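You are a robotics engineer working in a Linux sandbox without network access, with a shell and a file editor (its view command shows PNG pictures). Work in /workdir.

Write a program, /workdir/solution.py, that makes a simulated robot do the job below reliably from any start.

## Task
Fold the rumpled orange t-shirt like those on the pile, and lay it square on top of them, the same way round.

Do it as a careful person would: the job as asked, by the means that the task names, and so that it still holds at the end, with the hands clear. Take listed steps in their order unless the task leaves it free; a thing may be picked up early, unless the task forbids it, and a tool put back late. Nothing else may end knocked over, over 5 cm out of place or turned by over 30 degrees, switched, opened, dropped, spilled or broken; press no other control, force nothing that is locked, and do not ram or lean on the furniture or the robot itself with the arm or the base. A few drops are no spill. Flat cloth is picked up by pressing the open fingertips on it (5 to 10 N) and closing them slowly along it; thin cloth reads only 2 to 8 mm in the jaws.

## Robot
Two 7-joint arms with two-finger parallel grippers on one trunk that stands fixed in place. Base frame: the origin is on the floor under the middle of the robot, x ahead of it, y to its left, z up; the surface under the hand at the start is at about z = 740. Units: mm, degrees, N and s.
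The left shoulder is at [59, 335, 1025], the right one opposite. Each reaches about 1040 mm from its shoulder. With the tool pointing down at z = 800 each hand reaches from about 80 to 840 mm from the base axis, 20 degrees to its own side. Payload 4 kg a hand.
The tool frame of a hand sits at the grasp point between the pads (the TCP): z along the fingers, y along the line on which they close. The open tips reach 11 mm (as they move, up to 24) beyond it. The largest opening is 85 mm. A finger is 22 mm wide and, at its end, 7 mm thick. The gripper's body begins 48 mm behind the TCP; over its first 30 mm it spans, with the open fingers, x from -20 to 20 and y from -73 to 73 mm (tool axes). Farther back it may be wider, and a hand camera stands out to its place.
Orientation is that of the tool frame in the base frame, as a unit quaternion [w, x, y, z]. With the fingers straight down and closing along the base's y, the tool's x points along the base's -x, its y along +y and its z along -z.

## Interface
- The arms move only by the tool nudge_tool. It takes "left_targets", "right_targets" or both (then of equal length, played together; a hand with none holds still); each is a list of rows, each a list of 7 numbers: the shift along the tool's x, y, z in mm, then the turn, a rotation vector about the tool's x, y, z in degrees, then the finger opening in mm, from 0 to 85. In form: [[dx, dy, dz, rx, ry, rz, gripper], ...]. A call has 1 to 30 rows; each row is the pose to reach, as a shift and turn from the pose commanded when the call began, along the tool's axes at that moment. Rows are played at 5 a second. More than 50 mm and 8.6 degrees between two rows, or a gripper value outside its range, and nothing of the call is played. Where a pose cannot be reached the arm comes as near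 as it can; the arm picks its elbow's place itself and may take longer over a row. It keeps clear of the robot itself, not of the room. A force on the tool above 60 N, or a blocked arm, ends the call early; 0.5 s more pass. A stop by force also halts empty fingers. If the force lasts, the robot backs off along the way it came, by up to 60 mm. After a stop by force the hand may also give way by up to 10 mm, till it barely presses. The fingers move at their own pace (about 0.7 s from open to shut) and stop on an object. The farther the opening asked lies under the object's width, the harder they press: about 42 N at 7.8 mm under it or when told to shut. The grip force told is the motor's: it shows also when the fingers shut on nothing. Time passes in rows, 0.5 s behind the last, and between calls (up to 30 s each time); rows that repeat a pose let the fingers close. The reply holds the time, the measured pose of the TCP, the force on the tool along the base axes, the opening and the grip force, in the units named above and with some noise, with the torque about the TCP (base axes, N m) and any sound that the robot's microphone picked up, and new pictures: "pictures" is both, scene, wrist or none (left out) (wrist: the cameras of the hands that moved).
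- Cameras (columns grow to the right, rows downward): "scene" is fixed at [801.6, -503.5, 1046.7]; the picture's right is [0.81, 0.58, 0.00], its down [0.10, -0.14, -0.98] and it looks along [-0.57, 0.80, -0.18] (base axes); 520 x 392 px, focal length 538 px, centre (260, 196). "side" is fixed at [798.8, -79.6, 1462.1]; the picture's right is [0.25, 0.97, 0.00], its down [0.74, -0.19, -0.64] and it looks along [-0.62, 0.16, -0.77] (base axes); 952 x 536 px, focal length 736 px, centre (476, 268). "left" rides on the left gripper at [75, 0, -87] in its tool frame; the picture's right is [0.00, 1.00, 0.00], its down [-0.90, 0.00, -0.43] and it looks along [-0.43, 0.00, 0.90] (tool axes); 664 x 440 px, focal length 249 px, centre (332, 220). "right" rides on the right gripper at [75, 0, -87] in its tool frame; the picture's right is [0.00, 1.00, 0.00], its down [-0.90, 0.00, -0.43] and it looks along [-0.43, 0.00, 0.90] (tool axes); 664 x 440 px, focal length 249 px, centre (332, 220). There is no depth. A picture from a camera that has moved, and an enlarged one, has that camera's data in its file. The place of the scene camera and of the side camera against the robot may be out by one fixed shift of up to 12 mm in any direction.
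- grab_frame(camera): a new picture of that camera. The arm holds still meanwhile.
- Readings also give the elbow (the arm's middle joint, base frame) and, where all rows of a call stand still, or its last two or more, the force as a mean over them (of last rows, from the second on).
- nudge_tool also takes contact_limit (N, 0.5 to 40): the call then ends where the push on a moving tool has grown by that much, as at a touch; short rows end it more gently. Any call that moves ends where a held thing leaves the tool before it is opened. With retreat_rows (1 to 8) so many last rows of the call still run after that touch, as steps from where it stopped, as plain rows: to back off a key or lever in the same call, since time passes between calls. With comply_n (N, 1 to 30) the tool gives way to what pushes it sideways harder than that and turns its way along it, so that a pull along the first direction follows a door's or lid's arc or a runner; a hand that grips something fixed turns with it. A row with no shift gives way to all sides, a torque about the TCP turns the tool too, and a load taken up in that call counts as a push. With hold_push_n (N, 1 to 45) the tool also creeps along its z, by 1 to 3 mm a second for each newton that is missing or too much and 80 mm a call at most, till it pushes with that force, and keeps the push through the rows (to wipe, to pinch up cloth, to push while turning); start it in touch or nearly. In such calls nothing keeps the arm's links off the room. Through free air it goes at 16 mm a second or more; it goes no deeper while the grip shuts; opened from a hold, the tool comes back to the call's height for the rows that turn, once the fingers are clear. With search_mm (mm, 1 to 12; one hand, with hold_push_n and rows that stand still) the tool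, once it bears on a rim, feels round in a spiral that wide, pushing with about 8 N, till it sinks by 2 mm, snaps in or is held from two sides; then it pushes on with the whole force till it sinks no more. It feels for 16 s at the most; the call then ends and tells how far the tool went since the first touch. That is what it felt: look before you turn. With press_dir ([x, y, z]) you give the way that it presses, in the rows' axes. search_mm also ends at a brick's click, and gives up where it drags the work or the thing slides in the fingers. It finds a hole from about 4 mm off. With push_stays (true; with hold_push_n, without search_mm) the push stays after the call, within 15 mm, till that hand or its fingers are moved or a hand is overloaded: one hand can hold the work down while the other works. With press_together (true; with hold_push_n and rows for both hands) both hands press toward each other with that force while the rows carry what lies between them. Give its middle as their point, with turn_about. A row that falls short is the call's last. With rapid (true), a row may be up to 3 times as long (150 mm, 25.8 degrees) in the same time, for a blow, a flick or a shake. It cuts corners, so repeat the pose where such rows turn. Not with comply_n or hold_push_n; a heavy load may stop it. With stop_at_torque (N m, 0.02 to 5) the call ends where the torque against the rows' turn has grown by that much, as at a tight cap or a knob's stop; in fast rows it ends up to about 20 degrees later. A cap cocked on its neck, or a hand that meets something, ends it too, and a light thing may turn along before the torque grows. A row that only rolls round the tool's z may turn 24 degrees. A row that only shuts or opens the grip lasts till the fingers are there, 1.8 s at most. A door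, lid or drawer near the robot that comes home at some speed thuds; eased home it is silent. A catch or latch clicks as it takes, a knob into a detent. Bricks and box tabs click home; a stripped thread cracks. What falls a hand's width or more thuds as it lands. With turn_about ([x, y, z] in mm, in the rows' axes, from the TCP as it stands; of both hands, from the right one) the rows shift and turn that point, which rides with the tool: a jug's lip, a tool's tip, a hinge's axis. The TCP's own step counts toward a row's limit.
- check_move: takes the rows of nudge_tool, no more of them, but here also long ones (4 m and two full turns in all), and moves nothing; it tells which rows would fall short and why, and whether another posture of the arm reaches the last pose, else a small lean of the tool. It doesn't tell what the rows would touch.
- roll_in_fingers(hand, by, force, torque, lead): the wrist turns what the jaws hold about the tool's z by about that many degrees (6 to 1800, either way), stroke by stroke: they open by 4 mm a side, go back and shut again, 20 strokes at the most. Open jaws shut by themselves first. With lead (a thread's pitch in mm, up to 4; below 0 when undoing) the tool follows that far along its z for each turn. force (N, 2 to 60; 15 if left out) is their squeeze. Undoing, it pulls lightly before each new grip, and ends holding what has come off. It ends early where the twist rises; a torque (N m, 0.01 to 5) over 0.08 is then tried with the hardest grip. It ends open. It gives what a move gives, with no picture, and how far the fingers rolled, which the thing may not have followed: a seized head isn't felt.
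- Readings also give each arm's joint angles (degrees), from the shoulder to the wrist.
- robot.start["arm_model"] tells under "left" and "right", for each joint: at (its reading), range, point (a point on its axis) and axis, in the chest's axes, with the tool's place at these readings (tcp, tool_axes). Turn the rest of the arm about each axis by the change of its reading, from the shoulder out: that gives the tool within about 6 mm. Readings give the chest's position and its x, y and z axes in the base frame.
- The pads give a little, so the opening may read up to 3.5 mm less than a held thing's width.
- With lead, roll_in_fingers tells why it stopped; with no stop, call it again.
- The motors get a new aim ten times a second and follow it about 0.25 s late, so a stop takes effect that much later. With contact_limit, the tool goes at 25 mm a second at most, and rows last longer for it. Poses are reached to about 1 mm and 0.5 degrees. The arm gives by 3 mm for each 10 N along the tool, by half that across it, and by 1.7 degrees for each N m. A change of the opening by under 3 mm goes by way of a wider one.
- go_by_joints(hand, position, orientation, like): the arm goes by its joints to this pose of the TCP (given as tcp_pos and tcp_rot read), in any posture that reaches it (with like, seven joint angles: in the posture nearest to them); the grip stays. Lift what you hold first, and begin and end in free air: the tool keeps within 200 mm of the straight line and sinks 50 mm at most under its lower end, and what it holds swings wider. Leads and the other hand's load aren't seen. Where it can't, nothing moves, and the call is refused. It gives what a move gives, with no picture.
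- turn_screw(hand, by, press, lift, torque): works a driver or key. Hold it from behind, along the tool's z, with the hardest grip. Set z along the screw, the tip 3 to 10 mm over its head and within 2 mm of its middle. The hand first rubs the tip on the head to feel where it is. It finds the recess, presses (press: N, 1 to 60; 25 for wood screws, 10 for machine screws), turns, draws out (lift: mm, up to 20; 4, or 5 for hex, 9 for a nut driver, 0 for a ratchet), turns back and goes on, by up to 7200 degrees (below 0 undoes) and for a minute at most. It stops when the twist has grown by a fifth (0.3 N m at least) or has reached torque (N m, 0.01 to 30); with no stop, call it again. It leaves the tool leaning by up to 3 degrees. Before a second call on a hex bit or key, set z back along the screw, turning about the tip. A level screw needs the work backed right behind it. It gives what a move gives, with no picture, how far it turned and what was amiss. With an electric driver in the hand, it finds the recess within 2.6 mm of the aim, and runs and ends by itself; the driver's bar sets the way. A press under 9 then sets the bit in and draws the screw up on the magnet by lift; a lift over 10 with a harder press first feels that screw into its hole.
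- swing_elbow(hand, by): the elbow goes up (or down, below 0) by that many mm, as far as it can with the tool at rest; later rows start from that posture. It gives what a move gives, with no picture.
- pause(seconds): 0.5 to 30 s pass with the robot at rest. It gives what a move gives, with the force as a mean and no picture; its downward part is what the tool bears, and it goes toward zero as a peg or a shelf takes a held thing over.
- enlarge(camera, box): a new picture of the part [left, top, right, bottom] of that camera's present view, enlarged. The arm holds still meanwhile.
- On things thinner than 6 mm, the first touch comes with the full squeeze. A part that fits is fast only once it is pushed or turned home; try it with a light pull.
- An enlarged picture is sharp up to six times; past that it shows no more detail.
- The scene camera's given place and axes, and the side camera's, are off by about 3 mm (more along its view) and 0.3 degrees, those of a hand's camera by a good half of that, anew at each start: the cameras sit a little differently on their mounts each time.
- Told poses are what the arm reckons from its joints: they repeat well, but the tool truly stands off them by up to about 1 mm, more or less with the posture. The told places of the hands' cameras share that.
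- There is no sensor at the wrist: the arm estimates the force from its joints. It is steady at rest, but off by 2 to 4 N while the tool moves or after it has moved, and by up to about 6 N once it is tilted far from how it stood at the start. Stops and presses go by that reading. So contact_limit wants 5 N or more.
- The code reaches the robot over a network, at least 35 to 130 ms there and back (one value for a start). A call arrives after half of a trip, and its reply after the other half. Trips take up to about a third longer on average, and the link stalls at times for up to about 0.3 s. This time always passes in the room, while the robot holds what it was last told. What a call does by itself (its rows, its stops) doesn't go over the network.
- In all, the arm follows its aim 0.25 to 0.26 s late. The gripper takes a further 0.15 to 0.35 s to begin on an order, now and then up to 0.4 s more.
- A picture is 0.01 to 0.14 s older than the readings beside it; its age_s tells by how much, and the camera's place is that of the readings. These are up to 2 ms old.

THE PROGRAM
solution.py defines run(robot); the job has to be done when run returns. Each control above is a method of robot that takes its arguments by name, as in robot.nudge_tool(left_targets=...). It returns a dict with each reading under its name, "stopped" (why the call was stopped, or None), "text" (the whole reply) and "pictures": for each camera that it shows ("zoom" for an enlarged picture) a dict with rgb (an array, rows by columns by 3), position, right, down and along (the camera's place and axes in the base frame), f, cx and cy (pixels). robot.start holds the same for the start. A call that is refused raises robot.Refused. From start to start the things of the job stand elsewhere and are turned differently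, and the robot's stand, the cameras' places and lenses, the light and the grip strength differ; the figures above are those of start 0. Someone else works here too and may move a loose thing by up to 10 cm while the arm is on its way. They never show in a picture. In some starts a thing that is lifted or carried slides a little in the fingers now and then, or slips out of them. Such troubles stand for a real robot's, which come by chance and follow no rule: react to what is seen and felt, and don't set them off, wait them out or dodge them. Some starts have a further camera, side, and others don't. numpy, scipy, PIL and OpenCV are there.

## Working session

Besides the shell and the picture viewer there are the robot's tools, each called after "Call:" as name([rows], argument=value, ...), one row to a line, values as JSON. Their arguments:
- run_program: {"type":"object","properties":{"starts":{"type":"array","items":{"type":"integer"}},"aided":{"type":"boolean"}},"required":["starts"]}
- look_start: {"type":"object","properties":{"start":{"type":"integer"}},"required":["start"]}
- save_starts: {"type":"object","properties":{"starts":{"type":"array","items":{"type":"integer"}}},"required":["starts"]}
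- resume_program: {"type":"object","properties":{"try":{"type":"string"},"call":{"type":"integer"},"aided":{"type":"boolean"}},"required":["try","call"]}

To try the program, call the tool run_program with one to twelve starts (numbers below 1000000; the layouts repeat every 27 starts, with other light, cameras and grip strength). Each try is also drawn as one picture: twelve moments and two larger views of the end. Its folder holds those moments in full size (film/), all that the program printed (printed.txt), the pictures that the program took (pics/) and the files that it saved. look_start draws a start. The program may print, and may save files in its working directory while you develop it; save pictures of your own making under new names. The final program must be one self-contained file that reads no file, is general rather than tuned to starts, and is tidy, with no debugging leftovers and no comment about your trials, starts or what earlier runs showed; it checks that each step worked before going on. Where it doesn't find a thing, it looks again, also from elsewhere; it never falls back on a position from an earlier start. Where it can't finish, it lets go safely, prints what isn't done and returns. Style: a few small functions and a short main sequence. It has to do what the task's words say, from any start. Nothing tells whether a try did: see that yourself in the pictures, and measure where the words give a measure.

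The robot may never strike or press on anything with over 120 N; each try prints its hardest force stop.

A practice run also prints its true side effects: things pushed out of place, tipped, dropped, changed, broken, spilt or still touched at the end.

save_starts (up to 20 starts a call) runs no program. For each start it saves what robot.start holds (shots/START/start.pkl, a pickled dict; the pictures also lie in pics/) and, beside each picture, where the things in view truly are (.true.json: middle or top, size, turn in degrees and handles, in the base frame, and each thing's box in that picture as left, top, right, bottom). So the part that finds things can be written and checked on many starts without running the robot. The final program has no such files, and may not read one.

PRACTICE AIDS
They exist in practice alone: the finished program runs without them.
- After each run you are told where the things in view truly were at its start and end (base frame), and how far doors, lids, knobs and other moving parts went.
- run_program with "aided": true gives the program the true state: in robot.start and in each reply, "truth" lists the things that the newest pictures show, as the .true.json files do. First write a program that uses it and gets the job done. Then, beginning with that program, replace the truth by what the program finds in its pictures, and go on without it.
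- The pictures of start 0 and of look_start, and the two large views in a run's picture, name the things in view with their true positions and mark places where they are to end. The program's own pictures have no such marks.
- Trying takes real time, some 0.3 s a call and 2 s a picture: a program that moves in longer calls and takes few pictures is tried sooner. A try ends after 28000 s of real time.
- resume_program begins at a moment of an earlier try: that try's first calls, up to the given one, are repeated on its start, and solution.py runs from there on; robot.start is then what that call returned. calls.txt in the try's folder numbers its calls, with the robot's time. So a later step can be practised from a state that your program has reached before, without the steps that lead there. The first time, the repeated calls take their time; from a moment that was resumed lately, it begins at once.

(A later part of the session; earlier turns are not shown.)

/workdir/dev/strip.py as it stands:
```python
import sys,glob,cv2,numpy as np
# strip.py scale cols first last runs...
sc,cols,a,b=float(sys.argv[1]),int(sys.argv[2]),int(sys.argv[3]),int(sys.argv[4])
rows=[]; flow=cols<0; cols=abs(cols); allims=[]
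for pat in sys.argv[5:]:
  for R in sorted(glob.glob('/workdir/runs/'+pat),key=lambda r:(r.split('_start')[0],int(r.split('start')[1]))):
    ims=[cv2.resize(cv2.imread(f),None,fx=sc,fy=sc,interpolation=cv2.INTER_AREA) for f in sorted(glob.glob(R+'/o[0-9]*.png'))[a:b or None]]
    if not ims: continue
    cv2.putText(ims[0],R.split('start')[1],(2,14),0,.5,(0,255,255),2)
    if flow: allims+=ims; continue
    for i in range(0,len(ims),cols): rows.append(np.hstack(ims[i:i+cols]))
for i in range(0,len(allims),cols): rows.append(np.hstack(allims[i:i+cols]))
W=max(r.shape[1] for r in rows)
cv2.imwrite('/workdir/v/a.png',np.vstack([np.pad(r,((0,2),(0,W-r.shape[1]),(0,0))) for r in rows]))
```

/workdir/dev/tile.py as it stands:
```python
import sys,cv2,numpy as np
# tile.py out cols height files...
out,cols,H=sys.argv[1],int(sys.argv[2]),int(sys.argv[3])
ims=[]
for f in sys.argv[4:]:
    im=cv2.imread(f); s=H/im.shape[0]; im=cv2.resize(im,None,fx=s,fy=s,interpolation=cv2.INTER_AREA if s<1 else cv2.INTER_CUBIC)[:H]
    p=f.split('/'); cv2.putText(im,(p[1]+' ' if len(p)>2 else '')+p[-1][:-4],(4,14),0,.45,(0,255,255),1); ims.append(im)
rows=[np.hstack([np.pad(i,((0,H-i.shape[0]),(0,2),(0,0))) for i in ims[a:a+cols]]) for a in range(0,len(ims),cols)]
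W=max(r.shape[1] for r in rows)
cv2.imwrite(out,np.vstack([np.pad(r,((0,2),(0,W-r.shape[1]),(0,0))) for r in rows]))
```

View /workdir/v/a.png

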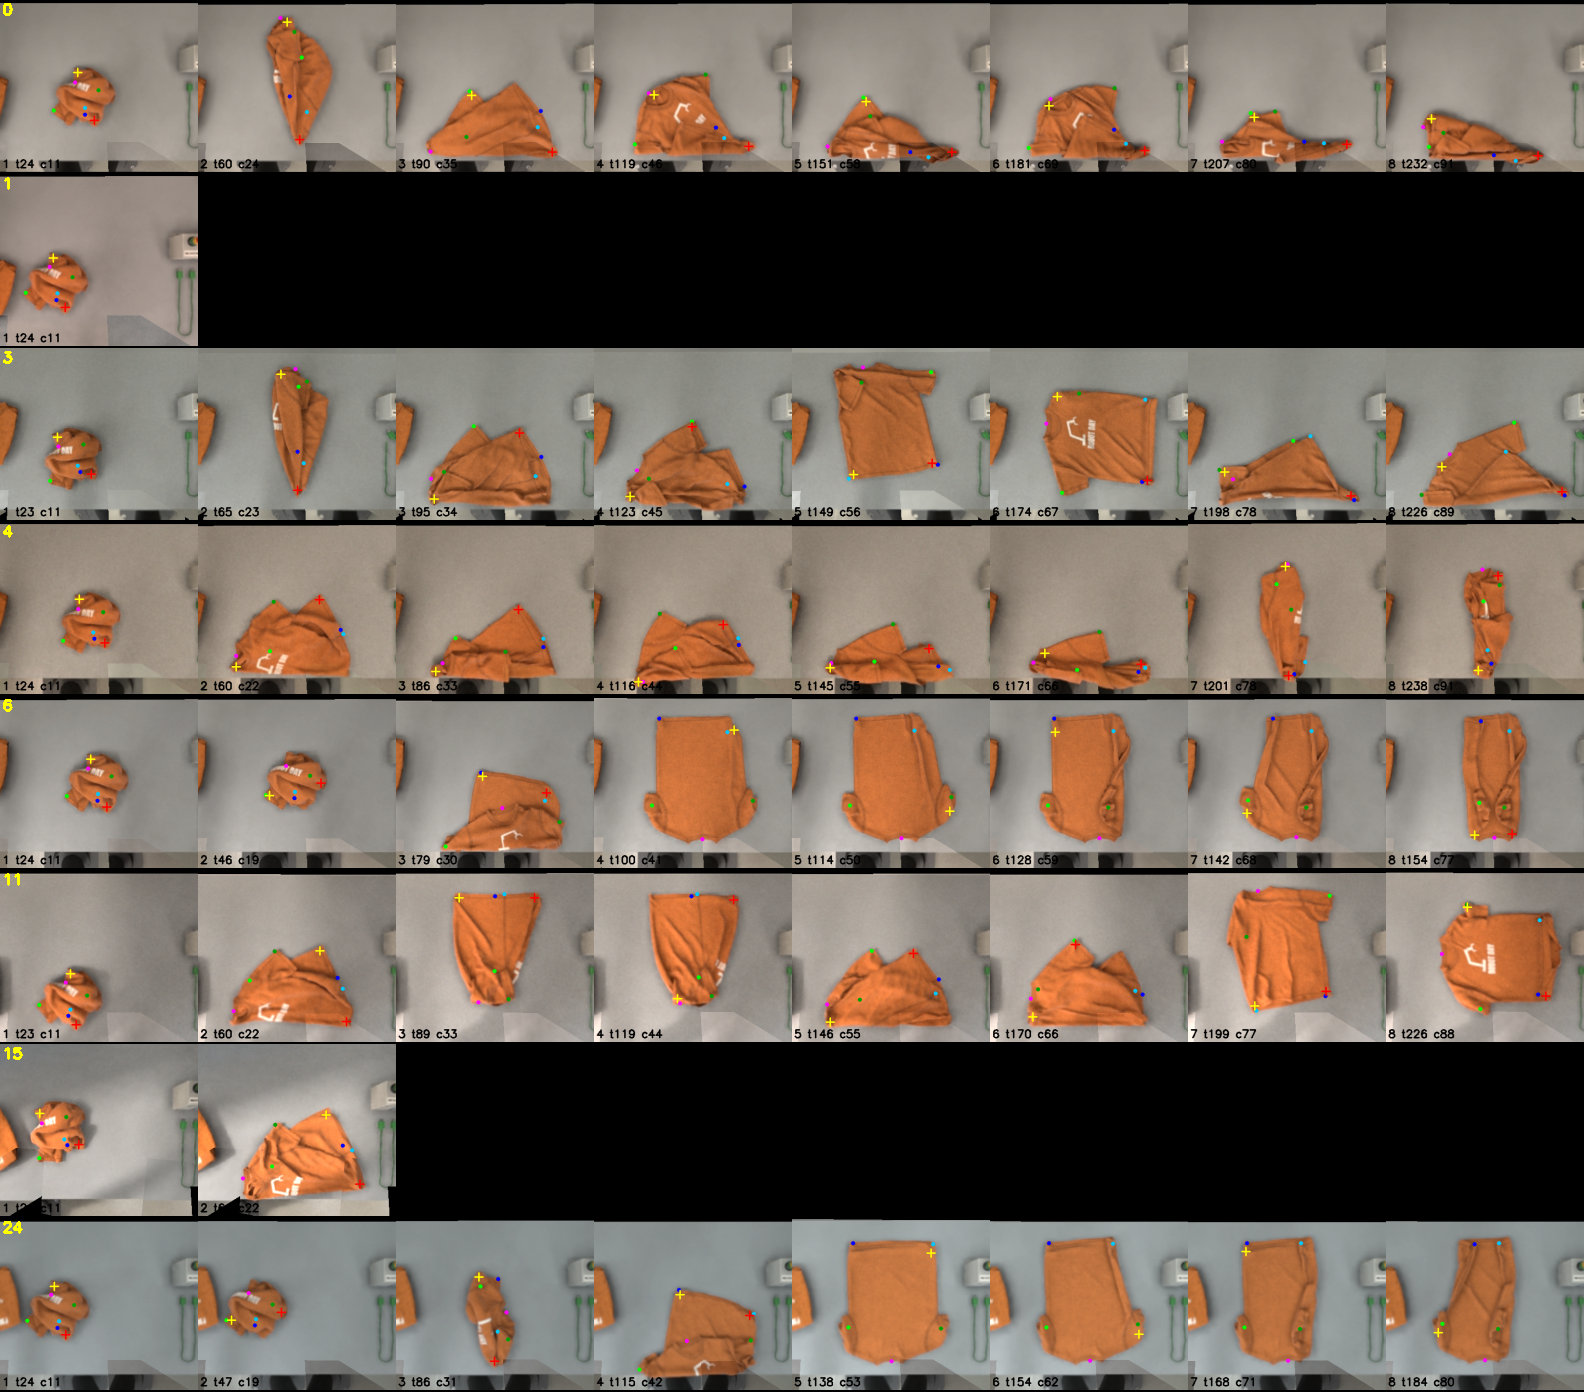

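```bash
cd /workdir && rm v/a.png; python3 dev/strip.py .85 5 -5 0 014_start6 014_start24; grep -h -e edges -e result -e DOWN runs/014_start6/log.txt runs/014_start24/log.txt | cut -c1-420; for s in 0 3 4 11 24; do grep -h width runs/014_start$s/log.txt | grep -v Packet| cut -d' ' -f3 | tr '\n' ' '; echo; done; tail -22 runs/014_start15/log.txt | head -12| cut -c1-330
```

```text
[114|667|50] edges right [140.2, 199.4, 216.6, 191.6, 160.8, 152.0, 143.2, 134.3, 103.3]
[128|719|59] edges right [94.2, 101.4, 102.5, 97.7, 98.9, 106.0, 129.2, 130.3, 107.4]
[142|770|68] edges left [137.8, 186.7, 209.5, 198.4, 143.3, 130.1, 116.9, 101.8, 98.6]
[154|817|77] edges left [91.9, 94.7, 97.4, 100.3, 107.2, 106.1, 105.0, 99.8, 98.6]
[185|959|89] DOWN 10 [Packet(origin=([743.4, -82.8]), angle=3.431, length=233.8, width=260.5, fullness=0.806)] {'centre': [733.0, -76.0, 754.0], 'corners': [[635.0, 37.0, 753.0], [646.0, -199.0, 750.0], [853.0, -166.0, 776.0], [840.0, 33.0, 752.0]], 'top_z': 782.0, 'own_corners': [[832.0, -30.0, 748.0], [792.0, -150.0, 742.0], [707.0, -150.0, 749.0], [686.0, 43.0, 754.0]], 'lies_open': 0.31, 'neck': [858.0, -84.0, 74
[188|962|91] DOWN 11 [Packet(origin=([664.1, 404.4]), angle=-7.575, length=240.1, width=214.1, fullness=0.907)] {'centre': [733.0, -76.0, 754.0], 'corners': [[635.0, 37.0, 753.0], [646.0, -199.0, 750.0], [853.0, -166.0, 776.0], [840.0, 33.0, 752.0]], 'top_z': 782.0, 'own_corners': [[832.0, -30.0, 748.0], [792.0, -150.0, 742.0], [707.0, -150.0, 749.0], [686.0, 43.0, 754.0]], 'lies_open': 0.31, 'neck': [858.0, -84.0, 7
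[218|1183|101] DOWN 12 [Packet(origin=([662.4, 410. ]), angle=-4.684, length=243.9, width=272.6, fullness=0.858)] {'centre': [661.0, 416.0, 791.0], 'corners': [[544.0, 316.0, 786.0], [755.0, 277.0, 747.0], [789.0, 502.0, 771.0], [580.0, 540.0, 789.0]], 'top_z': 821.0, 'own_corners': [[784.0, 507.0, 763.0], [740.0, 282.0, 742.0], [637.0, 348.0, 786.0], [627.0, 534.0, 765.0]], 'lies_open': 0.34, 'neck': [777.0, 400.0, 
[218|1183|101] result Packet(origin=([664.1, 404.4]), angle=-7.575, length=240.1, width=214.1, fullness=0.907) Packet(origin=([743.4, -82.8]), angle=3.431, length=233.8, width=260.5, fullness=0.806) Packet(origin=([662.4, 410. ]), angle=-4.684, length=243.9, width=272.6, fullness=0.858) [-2.4  5.3]
[154|880|62] edges right [138.1, 201.3, 202.5, 201.7, 148.8, 134.0, 119.1, 106.3, 97.5]
[168|938|71] edges right [90.1, 97.2, 98.5, 105.7, 110.8, 110.0, 111.1, 106.3, 99.5]
[184|990|80] edges left [157.9, 180.7, 195.6, 168.3, 129.1, 118.0, 108.8, 101.7, 104.5]
[197|1048|89] edges left [97.9, 98.7, 97.5, 102.4, 105.2, 106.1, 104.9, 103.7, 104.5]
[234|1198|102] DOWN 11 [Packet(origin=([694.9,  26.8]), angle=-1.987, length=232.1, width=231.4, fullness=0.876)] {'centre': [689.0, 30.0, 753.0], 'corners': [[582.0, -79.0, 756.0], [809.0, -61.0, 748.0], [815.0, 118.0, 761.0], [596.0, 155.0, 752.0]], 'top_z': 777.0, 'own_corners': [[779.0, 64.0, 748.0], [785.0, -14.0, 750.0], [665.0, -50.0, 759.0], [704.0, 66.0, 750.0]], 'lies_open': 0.29, 'neck': [810.0, 24.0, 746.
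[238|1201|104] DOWN 12 [Packet(origin=([571.8, 443. ]), angle=13.9, length=235.4, width=209.9, fullness=0.912)] {'centre': [689.0, 30.0, 753.0], 'corners': [[582.0, -79.0, 756.0], [809.0, -61.0, 748.0], [815.0, 118.0, 761.0], [596.0, 155.0, 752.0]], 'top_z': 777.0, 'own_corners': [[779.0, 64.0, 748.0], [785.0, -14.0, 750.0], [665.0, -50.0, 759.0], [704.0, 66.0, 750.0]], 'lies_open': 0.29, 'neck': [810.0, 24.0, 746.0]
[264|1347|114] DOWN 13 [Packet(origin=([572.3, 449.2]), angle=15.1, length=234.6, width=243.9, fullness=0.873)] {'centre': [571.0, 442.0, 793.0], 'corners': [[448.0, 523.0, 798.0], [497.0, 313.0, 797.0], [710.0, 361.0, 773.0], [631.0, 596.0, 794.0]], 'top_z': 818.0, 'own_corners': [[653.0, 549.0, 793.0], [693.0, 396.0, 790.0], [578.0, 347.0, 797.0], [592.0, 496.0, 793.0]], 'lies_open': 0.3, 'neck': [683.0, 469.0, 788
[264|1347|114] result Packet(origin=([571.8, 443. ]), angle=13.9, length=235.4, width=209.9, fullness=0.912) Packet(origin=([694.9,  26.8]), angle=-1.987, length=232.1, width=231.4, fullness=0.876) Packet(origin=([572.3, 449.2]), angle=15.1, length=234.6, width=243.9, fullness=0.873) [2.  5.9]
492.1 450.1 461.3 481.1 496.8 401.6 474.1 
482.3 473.2 392.2 315.2 507.4 563.7 536.1 
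467.6 445.0 425.9 463.5 434.4 395.4 
481.3 309.2 317.9 472.2 411.7 345.0 285.0 520.3 
360.9 283.6 
[87|465|28] PRINT While putting the shirt down: an arm fell short of its aim
[88|471|29]  . nudge   
      l: [ 606 -346  919  -30   23  -29    0] F[-1.4, -0.8, -1.8] w1.9 g24.8 q[70, 71, 80, 43, 94, -64, -175] 
      r: [ 513 -548  957  -19    0    0    0] F[-2.2, 1.3, -0.9] w3.0 g2.7 q[-36, 31, -16, 79, 8, 72, 0]
[88|478|30]  . nudge  ['left hand out of reach, approached as far as the arm can: row 1 (row 1: joint 7 at its end (1 is at the shoulder); short by 23.0 mm and 5.0 degrees)'] 
      l: [ 604 -336  926  -28   23  -29    0] F[-2.4, -1.4, -1.1] w1.9 g25.0 q[71, 70, 80, 45, 95, -64, -175] 
      r: [ 530 -525  974  -16    0    0    0] F[-1.6, 0.5, -1.5] w3.0 g2.5 q[-33, 31, -17, 76, 9, 75, 0]
[88|478|30] PRINT While putting the shirt down: an arm fell short of its aim
[89|483|31]  . nudge   
      l: [ 604 -336  926  -28   23  -29    0] F[-2.3, -1.2, -1.5] w1.9 g25.0 q[71, 70, 80, 45, 95, -64, -175] 
      r: [ 530 -525  974  -16    0    0    0] F[-0.7, -0.1, -1.1] w3.0 g2.2 q[-33, 31, -17, 76, 9, 75, 0]
[90|490|32]  . nudge  ['left hand out of reach, approached as far as the arm can: row 1 (row 1: joint 7 at its end (1 is at the shoulder); short by 37.0 mm and 7.0 degrees)'] 
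```

View /workdir/v/a.png

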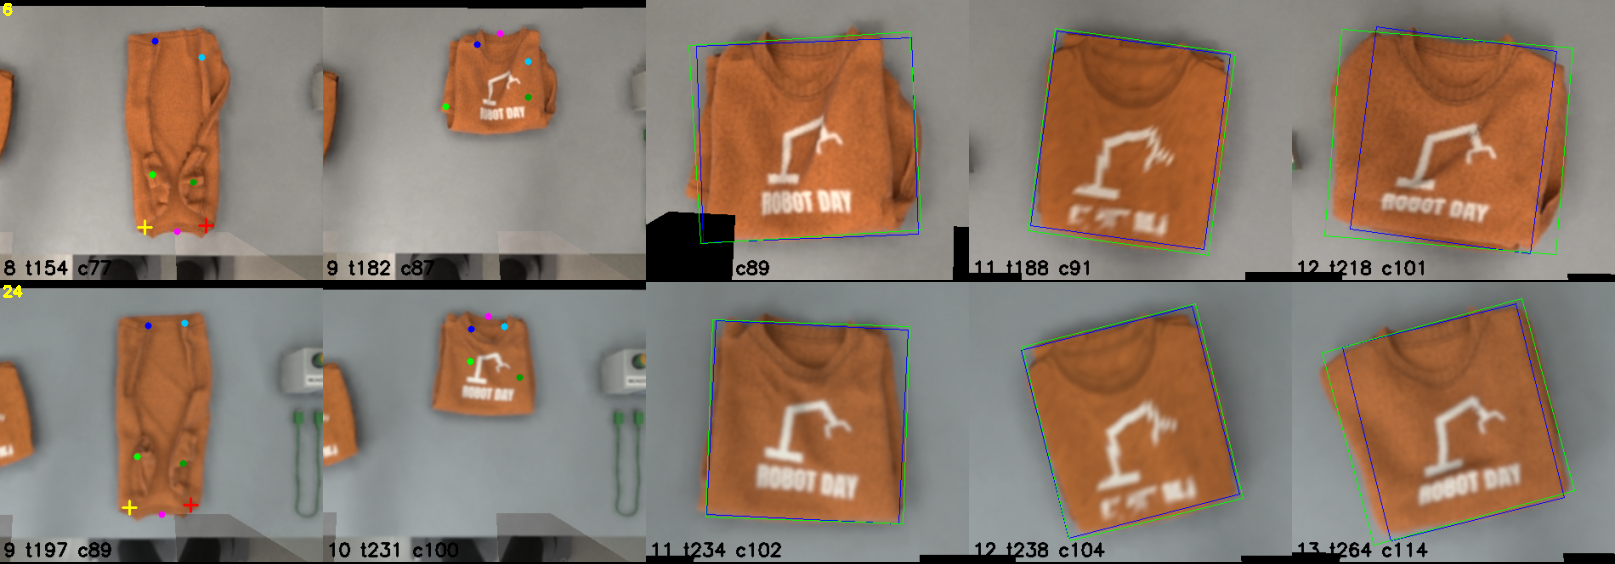

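```bash
cd /workdir && sed -n '/LOOK 1 /,/LOOK 2 /p' runs/014_start3/log.txt | cut -c1-260 | head -24; for s in 0 4 24; do grep -B6 -e 'PRINT While spr' runs/014_start$s/log.txt | cut -c1-150 | grep -v PRINT; done
```

```text
[23|28|11] LOOK 1 {'lies_open': 0.2, 'top_z': 810.0}
[23|28|11] hem 0.524 Frame(origin=([420.2, 207.9]), angle=82) area 31120 print 0 False True
[26|30|12]  . nudge ['rapid']  
      l: [512 360 841 -47   0   0  36] F[-0.8, -0.8, 1.1] w36.4 g0.1 q[-22, 34, -27, 100, 19, 50, 34] 
      r: [371 230 841 -48   0   0  36] F[0.6, -2.0, -0.1] w36.4 g0.0 q[53, 56, -22, 53, 19, 74, -118]
[28|45|13]  . nudge   
      l: [512 359 747 -48   0   0  36] F[-0.1, -0.7, 2.1] w36.4 g0.2 q[-18, 44, -21, 104, 24, 37, 30] 
      r: [371 232 752 -48   0   1  36] F[-0.9, -0.7, 5.5] w36.4 g0.8 q[53, 62, -20, 58, 19, 62, -119]
[39|171|14]  . nudge ['hold_push_n']  
      l: [513 359 744 -48   0   0   0] F[-1.1, -1.8, 6.7] w2.4 g8.9 q[-18, 44, -21, 104, 25, 37, 30] 
      r: [371 232 745 -48   0   0   0] F[-0.7, -0.9, 6.9] w2.8 g3.6 q[53, 62, -19, 58, 19, 62, -119]
[43|211|15]  . nudge   
      l: [ 515  285 1276    0   17   -2    0] F[-1.0, -2.8, -0.1] w2.4 g7.7 q[-6, 13, -19, 47, 6, 104, -9] 
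      r: [ 513  120 1274    0   24   23    0] F[-0.3, -0.3, 1.9] w1.6 g38.2 q[33, 28, -32, 36, 21, 86, -53]
[51|263|16]  . nudge ['contact_limit'] ["stopped in row 19 (left hand): the force on the tool changed by as much as was asked; the commanded pose now lies on the row's line, as far along as the tool got"] 
      l: [ 517  458 1276    0   18   -1    0] F[-0.5, -1.8, 1.4] w0.0 g0.1 q[-30, 16, -16, 44, -2, 104, 15] 
      r: [ 512  -54 1273    0   24   23    0] F[0.1, -1.3, -0.3] w1.6 g38.0 q[0, 10, -33, 60, -2, 79, -31]
[51|263|16] PRINT While spreading the shirt: the shirt slipped from a hand
[54|282|17]  . nudge   
      l: [ 470  580 1220    0    8    5    0] F[-0.5, -1.3, -0.7] w0.0 g0.0 q[-38, 20, -12, 47, 4, 104, 29] 
      r: [ 512  -55 1274    0   24   23    0] F[0.5, -1.4, -1.9] w1.6 g37.6 q[0, 10, -33, 60, -2, 78, -31]
[60|351|18]  . nudge   
      l: [ 470  580 1220    0    8    5    0] F[0.3, -2.6, -0.7] w0.0 g0.0 q[-38, 20, -12, 47, 4, 104, 29] 
      r: [297 200 770   0   0   0   0] F[-0.8, -1.8, 1.5] w1.6 g37.3 q[54, 54, -23, 75, 22, 56, -81]
[44|202|15]  . nudge   
      l: [ 516   -7 1274    0   20  -15    0] F[-0.1, 1.5, -3.0] w0.3 g31.5 q[22, 25, -37, 36, 22, 98, -45] 
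      r: [ 516 -176 1279    0   17    6    0] F[4.2, -0.8, 0.7] w1.9 g3.9 q[24, 15, 9, 43, -4, 104, -17]
[46|211|16]  . nudge ['contact_limit'] ["stopped in row 3 (left hand): the force on the tool changed by as much as was asked; the commanded pose now l
      l: [ 516    6 1274    0   20  -15    0] F[-2.3, 0.8, -1.5] w0.3 g31.6 q[18, 24, -41, 38, 22, 97, -44] 
      r: [ 516 -188 1278    0   17    6    0] F[1.3, -1.8, -0.4] w1.9 g4.2 q[22, 15, 10, 44, -4, 104, -15]
[182|1101|69]  . nudge ['hold_push_n']  
      l: [433 113 742  -7   0   0   0] F[-1.5, -1.0, 6.8] w8.4 g2.2 q[14, 43, -24, 109, 30, 34, -50] 
      r: [ 391 -255  745   -6    0    0    0] F[-0.5, 2.6, 8.4] w6.5 g19.1 q[11, 34, -2, 126, 3, 20, -22]
[183|1109|70]  . nudge  ['stopped in row 3 (left hand): the held thing left the tool; the commanded pose is now the measured one'] 
      l: [431 106 789  -6   0   0   0] F[-1.2, -1.1, 0.1] w0.0 g20.4 q[13, 38, -27, 107, 25, 41, -48] 
      r: [ 391 -247  791   -7    0    0    0] F[-1.5, 0.2, 0.0] w5.5 g17.9 q[12, 27, -2, 124, 2, 28, -23]
--
[214|1270|81]  . nudge ['hold_push_n']  
      l: [766 -49 746 -88  15  -9   0] F[-4.0, -0.3, 5.9] w6.5 g3.0 q[18, 77, -43, 34, 47, 60, 45] 
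      r: [348 -61 748 -88   0   0   0] F[-0.6, 0.4, 6.4] w4.3 g25.0 q[69, 41, 38, 118, -45, 36, -88]
[215|1279|82]  . nudge  ['stopped in row 5 (left hand): the held thing left the tool; the commanded pose is now the measured one'] 
      l: [746 -27 816 -83  13  -7   0] F[-1.4, -2.2, -2.6] w0.0 g13.8 q[17, 69, -42, 37, 42, 67, 41] 
      r: [367 -79 845 -83   0   0   0] F[1.0, -0.9, -0.6] w4.3 g24.7 q[73, 30, 47, 113, -29, 49, -93]
[64|351|23]  . nudge   
      l: [ 550  117 1277    0   19   -8    0] F[-0.2, 0.6, 0.5] w0.9 g0.0 q[31, 21, 18, 36, -10, 103, -20] 
      r: [ 553  -47 1275    0   21   11    0] F[3.2, -1.7, -1.7] w2.9 g10.0 q[16, 27, -39, 32, 25, 101, -39]
[73|420|24]  . nudge ['contact_limit']  
      l: [ 547  335 1276    0   19   -8    0] F[-1.0, -0.9, 1.2] w0.9 g0.1 q[6, 15, 25, 45, -20, 104, 9] 
      r: [ 557 -265 1274    0   21   11    0] F[-0.4, 1.4, -1.6] w2.9 g9.7 q[-24, 18, -43, 48, 7, 96, -13]
```

```bash
cd /workdir && rm v/a.png; python3 dev/tile.py v/a.png 5 290 runs/014_start6/o0{3,4,5}.png runs/014_start24/o0{4,5}.png; grep -h -e 'hem 0' -e 'flat?' runs/014_start{6,24}/log.txt | cut -c1-150; sed -n '/LOOK 9 /,/LOOK 10 /p' runs/014_start24/log.txt | cut -c1-130 | head -22;  sed -n '/DOWN 12 /,/DOWN 13 /p' runs/014_start24/log.txt | cut -c1-130 | grep -v nudge | head -20
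```

```text
[24|17|11] hem 0.527 Frame(origin=([672.,  18.]), angle=-142) area 31744 print 0 False False
[46|219|19] hem 0.518 Frame(origin=([ 548.9, -118.8]), angle=54) area 30984 print 0 False True
[79|484|30] flat? 46940.0 7244.0 [([272.7,  18.7]), ([ 310. , -118.6])] Frame(origin=([348., -39.]), angle=-25.6)
[79|484|30] hem 0.927 Frame(origin=([ 622.6, -148.4]), angle=168) area 96276 print 0 False False
[100|607|41] flat? 28.0 0.0 [([473.7,  77.7]), ([477.5, -32.3])] Frame(origin=([374., -81.]), angle=1.327)
[100|607|41] hem 0.955 Frame(origin=([850.1, -74.9]), angle=178) area 159324 print 0 True False
[24|18|11] hem 0.519 Frame(origin=([475.1, 115.3]), angle=52) area 31016 print 0 False True
[47|215|19] hem 0.520 Frame(origin=([477.2, 115.4]), angle=50) area 30956 print 0 False True
[86|517|31] hem 0.643 Frame(origin=([471.2, 123.6]), angle=-64) area 37748 print 0 False True
[115|713|42] flat? 38636.0 7216.0 [([298.2,  12.3]), ([ 346.4, -104.9])] Frame(origin=([283.,  65.]), angle=-27.0)
[115|713|42] hem 0.948 Frame(origin=([580.1, -68.3]), angle=164) area 102316 print 8 False False
[138|830|53] flat? 0.0 0.0 [([466. ,  27.3]), ([468.7, -66.9])] Frame(origin=([331.,  37.]), angle=-0.962)
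[138|830|53] hem 0.992 Frame(origin=([798.7,  33.5]), angle=-178) area 158604 print 0 True False
[197|1048|89] LOOK 9 {'lies_open': 0.54, 'top_z': 785.0}
[197|1048|89] edges left [97.9, 98.7, 97.5, 102.4, 105.2, 106.1, 104.9, 103.7, 104.5]
[201|1051|90]  . nudge ['rapid']  
      l: [358 122 842  89   0  -8  36] F[-0.5, 0.5, -0.6] w36.3 g0.1 q[72, 30, 61, 123, -47, 50, -71] 
      r: [366 -50 841 -91   1   8  36] F[1.5, -1.6, -1.4] w36.1 g0.1 q[78, 34, 59, 115, -48, 52, -84]
[202|1054|91]  . nudge   
      l: [358 110 750  89   0  -8  36] F[0.8, -0.5, -0.8] w36.3 g0.2 q[63, 42, 48, 127, -67, 41, -54] 
      r: [365 -36 749 -91   0   8  36] F[2.3, 0.5, 0.5] w36.1 g0.1 q[71, 45, 47, 118, -64, 43, -72]
[210|1113|92]  . nudge ['hold_push_n']  
      l: [360 109 744  89   0  -8   0] F[0.0, 0.1, 7.3] w2.9 g22.4 q[63, 42, 46, 127, -69, 40, -53] 
      r: [367 -35 745 -91   0   8   0] F[3.0, -0.5, 7.0] w7.7 g3.7 q[70, 45, 46, 118, -64, 42, -71]
[216|1158|93]  . nudge   
      l: [784 102 764  89   7 -15   0] F[-0.3, 0.3, 0.0] w2.9 g21.7 q[23, 73, 45, 37, -59, 74, -83] 
      r: [772 -41 762 -91   7  18   0] F[2.2, -1.0, 1.1] w3.3 g20.2 q[26, 74, 43, 36, -60, 73, -88]
[218|1172|94]  . nudge   
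      l: [784 102 764  89   7 -15  32] F[-0.3, -0.8, -0.4] w31.7 g0.1 q[23, 73, 45, 37, -59, 74, -83] 
      r: [772 -40 762 -91   7  18  32] F[3.2, -0.4, -0.3] w31.9 g0.0 q[27, 74, 45, 36, -62, 73, -88]
[219|1178|95]  . nudge   
      l: [809 101 842  89  12 -16  32] F[-0.8, 0.8, -1.3] w31.7 g0.1 q[23, 68, 47, 35, -61, 75, -84] 
      r: [796 -41 840 -91  12  20  32] F[2.5, -0.9, -1.4] w31.9 g0.1 q[26, 68, 45, 37, -61, 73, -88]
[222|1186|96]  . nudge ['rapid']  
      l: [ 481  194 1228    0   14    0   85] F[0.4, 1.1, 0.4] w84.7 g0.1 q[49, 10, 38, 60, -4, 98, -14] 
[238|1201|104] DOWN 12 [Packet(origin=([571.8, 443. ]), angle=13.9, length=235.4, width=209.9, fullness=0.912)] {'centre': [689.0,
      l: [611 124 764  -2  -2 -42  60] F[0.1, 0.2, 0.1] w59.6 g0.0 q[-21, 64, -36, 81, -14, 45, 14] 
      r: [605 -67 766  -2   1  42  60] F[1.5, 0.6, -0.5] w60.1 g0.0 q[-18, 64, -42, 86, -9, 34, 4]
      l: [612  99 757  -2  -1 -42  60] F[-0.5, 1.8, 0.4] w60.5 g0.1 q[-18, 65, -36, 81, -15, 42, 13] 
      r: [608 -41 758  -2   2  42  60] F[2.4, -2.9, 5.0] w60.7 g0.5 q[-15, 65, -41, 85, -10, 32, 2]
      l: [611 107 756  -2  -2 -42   0] F[1.4, 0.9, 0.6] w7.3 g12.5 q[-19, 65, -36, 81, -14, 43, 14] 
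      r: [606 -47 755  -2   1  42   0] F[3.2, 1.2, 1.3] w8.8 g21.2 q[-16, 66, -41, 85, -10, 32, 3]
      l: [ 659  113 1023   -3   -2  -55    0] F[0.0, -2.3, 0.4] w7.3 g12.4 q[-23, 55, -45, 59, -20, 73, 2] 
      r: [ 652  -59 1021   -2    2   55    0] F[1.9, 5.3, 0.2] w8.4 g20.8 q[-23, 54, -52, 67, -16, 60, -5]
      l: [655 554 951  14  19 -52   0] F[2.0, -3.7, 0.1] w6.8 g12.2 q[-52, 70, -37, 32, -18, 97, 18] 
      r: [697 386 953  14  13  84   0] F[1.3, 6.8, -1.6] w7.9 g20.0 q[20, 91, -76, 33, -18, 28, 33]
      l: [467 507 793  14  13 -54   0] F[3.0, -1.5, -0.3] w6.8 g12.3 q[-72, 68, -37, 81, -12, 71, 38] 
      r: [513 338 794  14 -13  54   0] F[3.2, 6.7, 0.1] w7.9 g20.0 q[22, 79, -47, 54, -12, 36, -4]
      l: [467 505 794  14  13 -54  30] F[0.1, 1.5, 0.1] w29.9 g0.0 q[-72, 68, -37, 81, -12, 71, 39] 
      r: [513 339 795  14 -13  54  30] F[1.8, -2.0, -1.6] w29.9 g0.1 q[21, 79, -48, 54, -13, 36, -3]
      l: [449 578 891  15  12 -48  30] F[-0.4, 1.4, -1.1] w29.9 g0.1 q[-73, 57, -36, 71, -11, 86, 34] 
      r: [527 267 890  14 -12  47  30] F[0.8, -0.1, 1.4] w29.9 g0.1 q[18, 64, -42, 58, -12, 46, -12]
      l: [ 517  445 1070    0   10    0   85] F[-0.5, -1.4, -0.8] w85.1 g0.2 q[-43, 18, -38, 81, 10, 75, 6] 
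      r: [ 450  -99 1073    0   10    0   85] F[2.5, -0.1, -0.9] w85.1 g0.0 q[17, 14, -23, 83, 12, 76, -41]
[264|1347|114] DOWN 13 [Packet(origin=([572.3, 449.2]), angle=15.1, length=234.6, width=243.9, fullness=0.873)] {'centre': [571.0,
```

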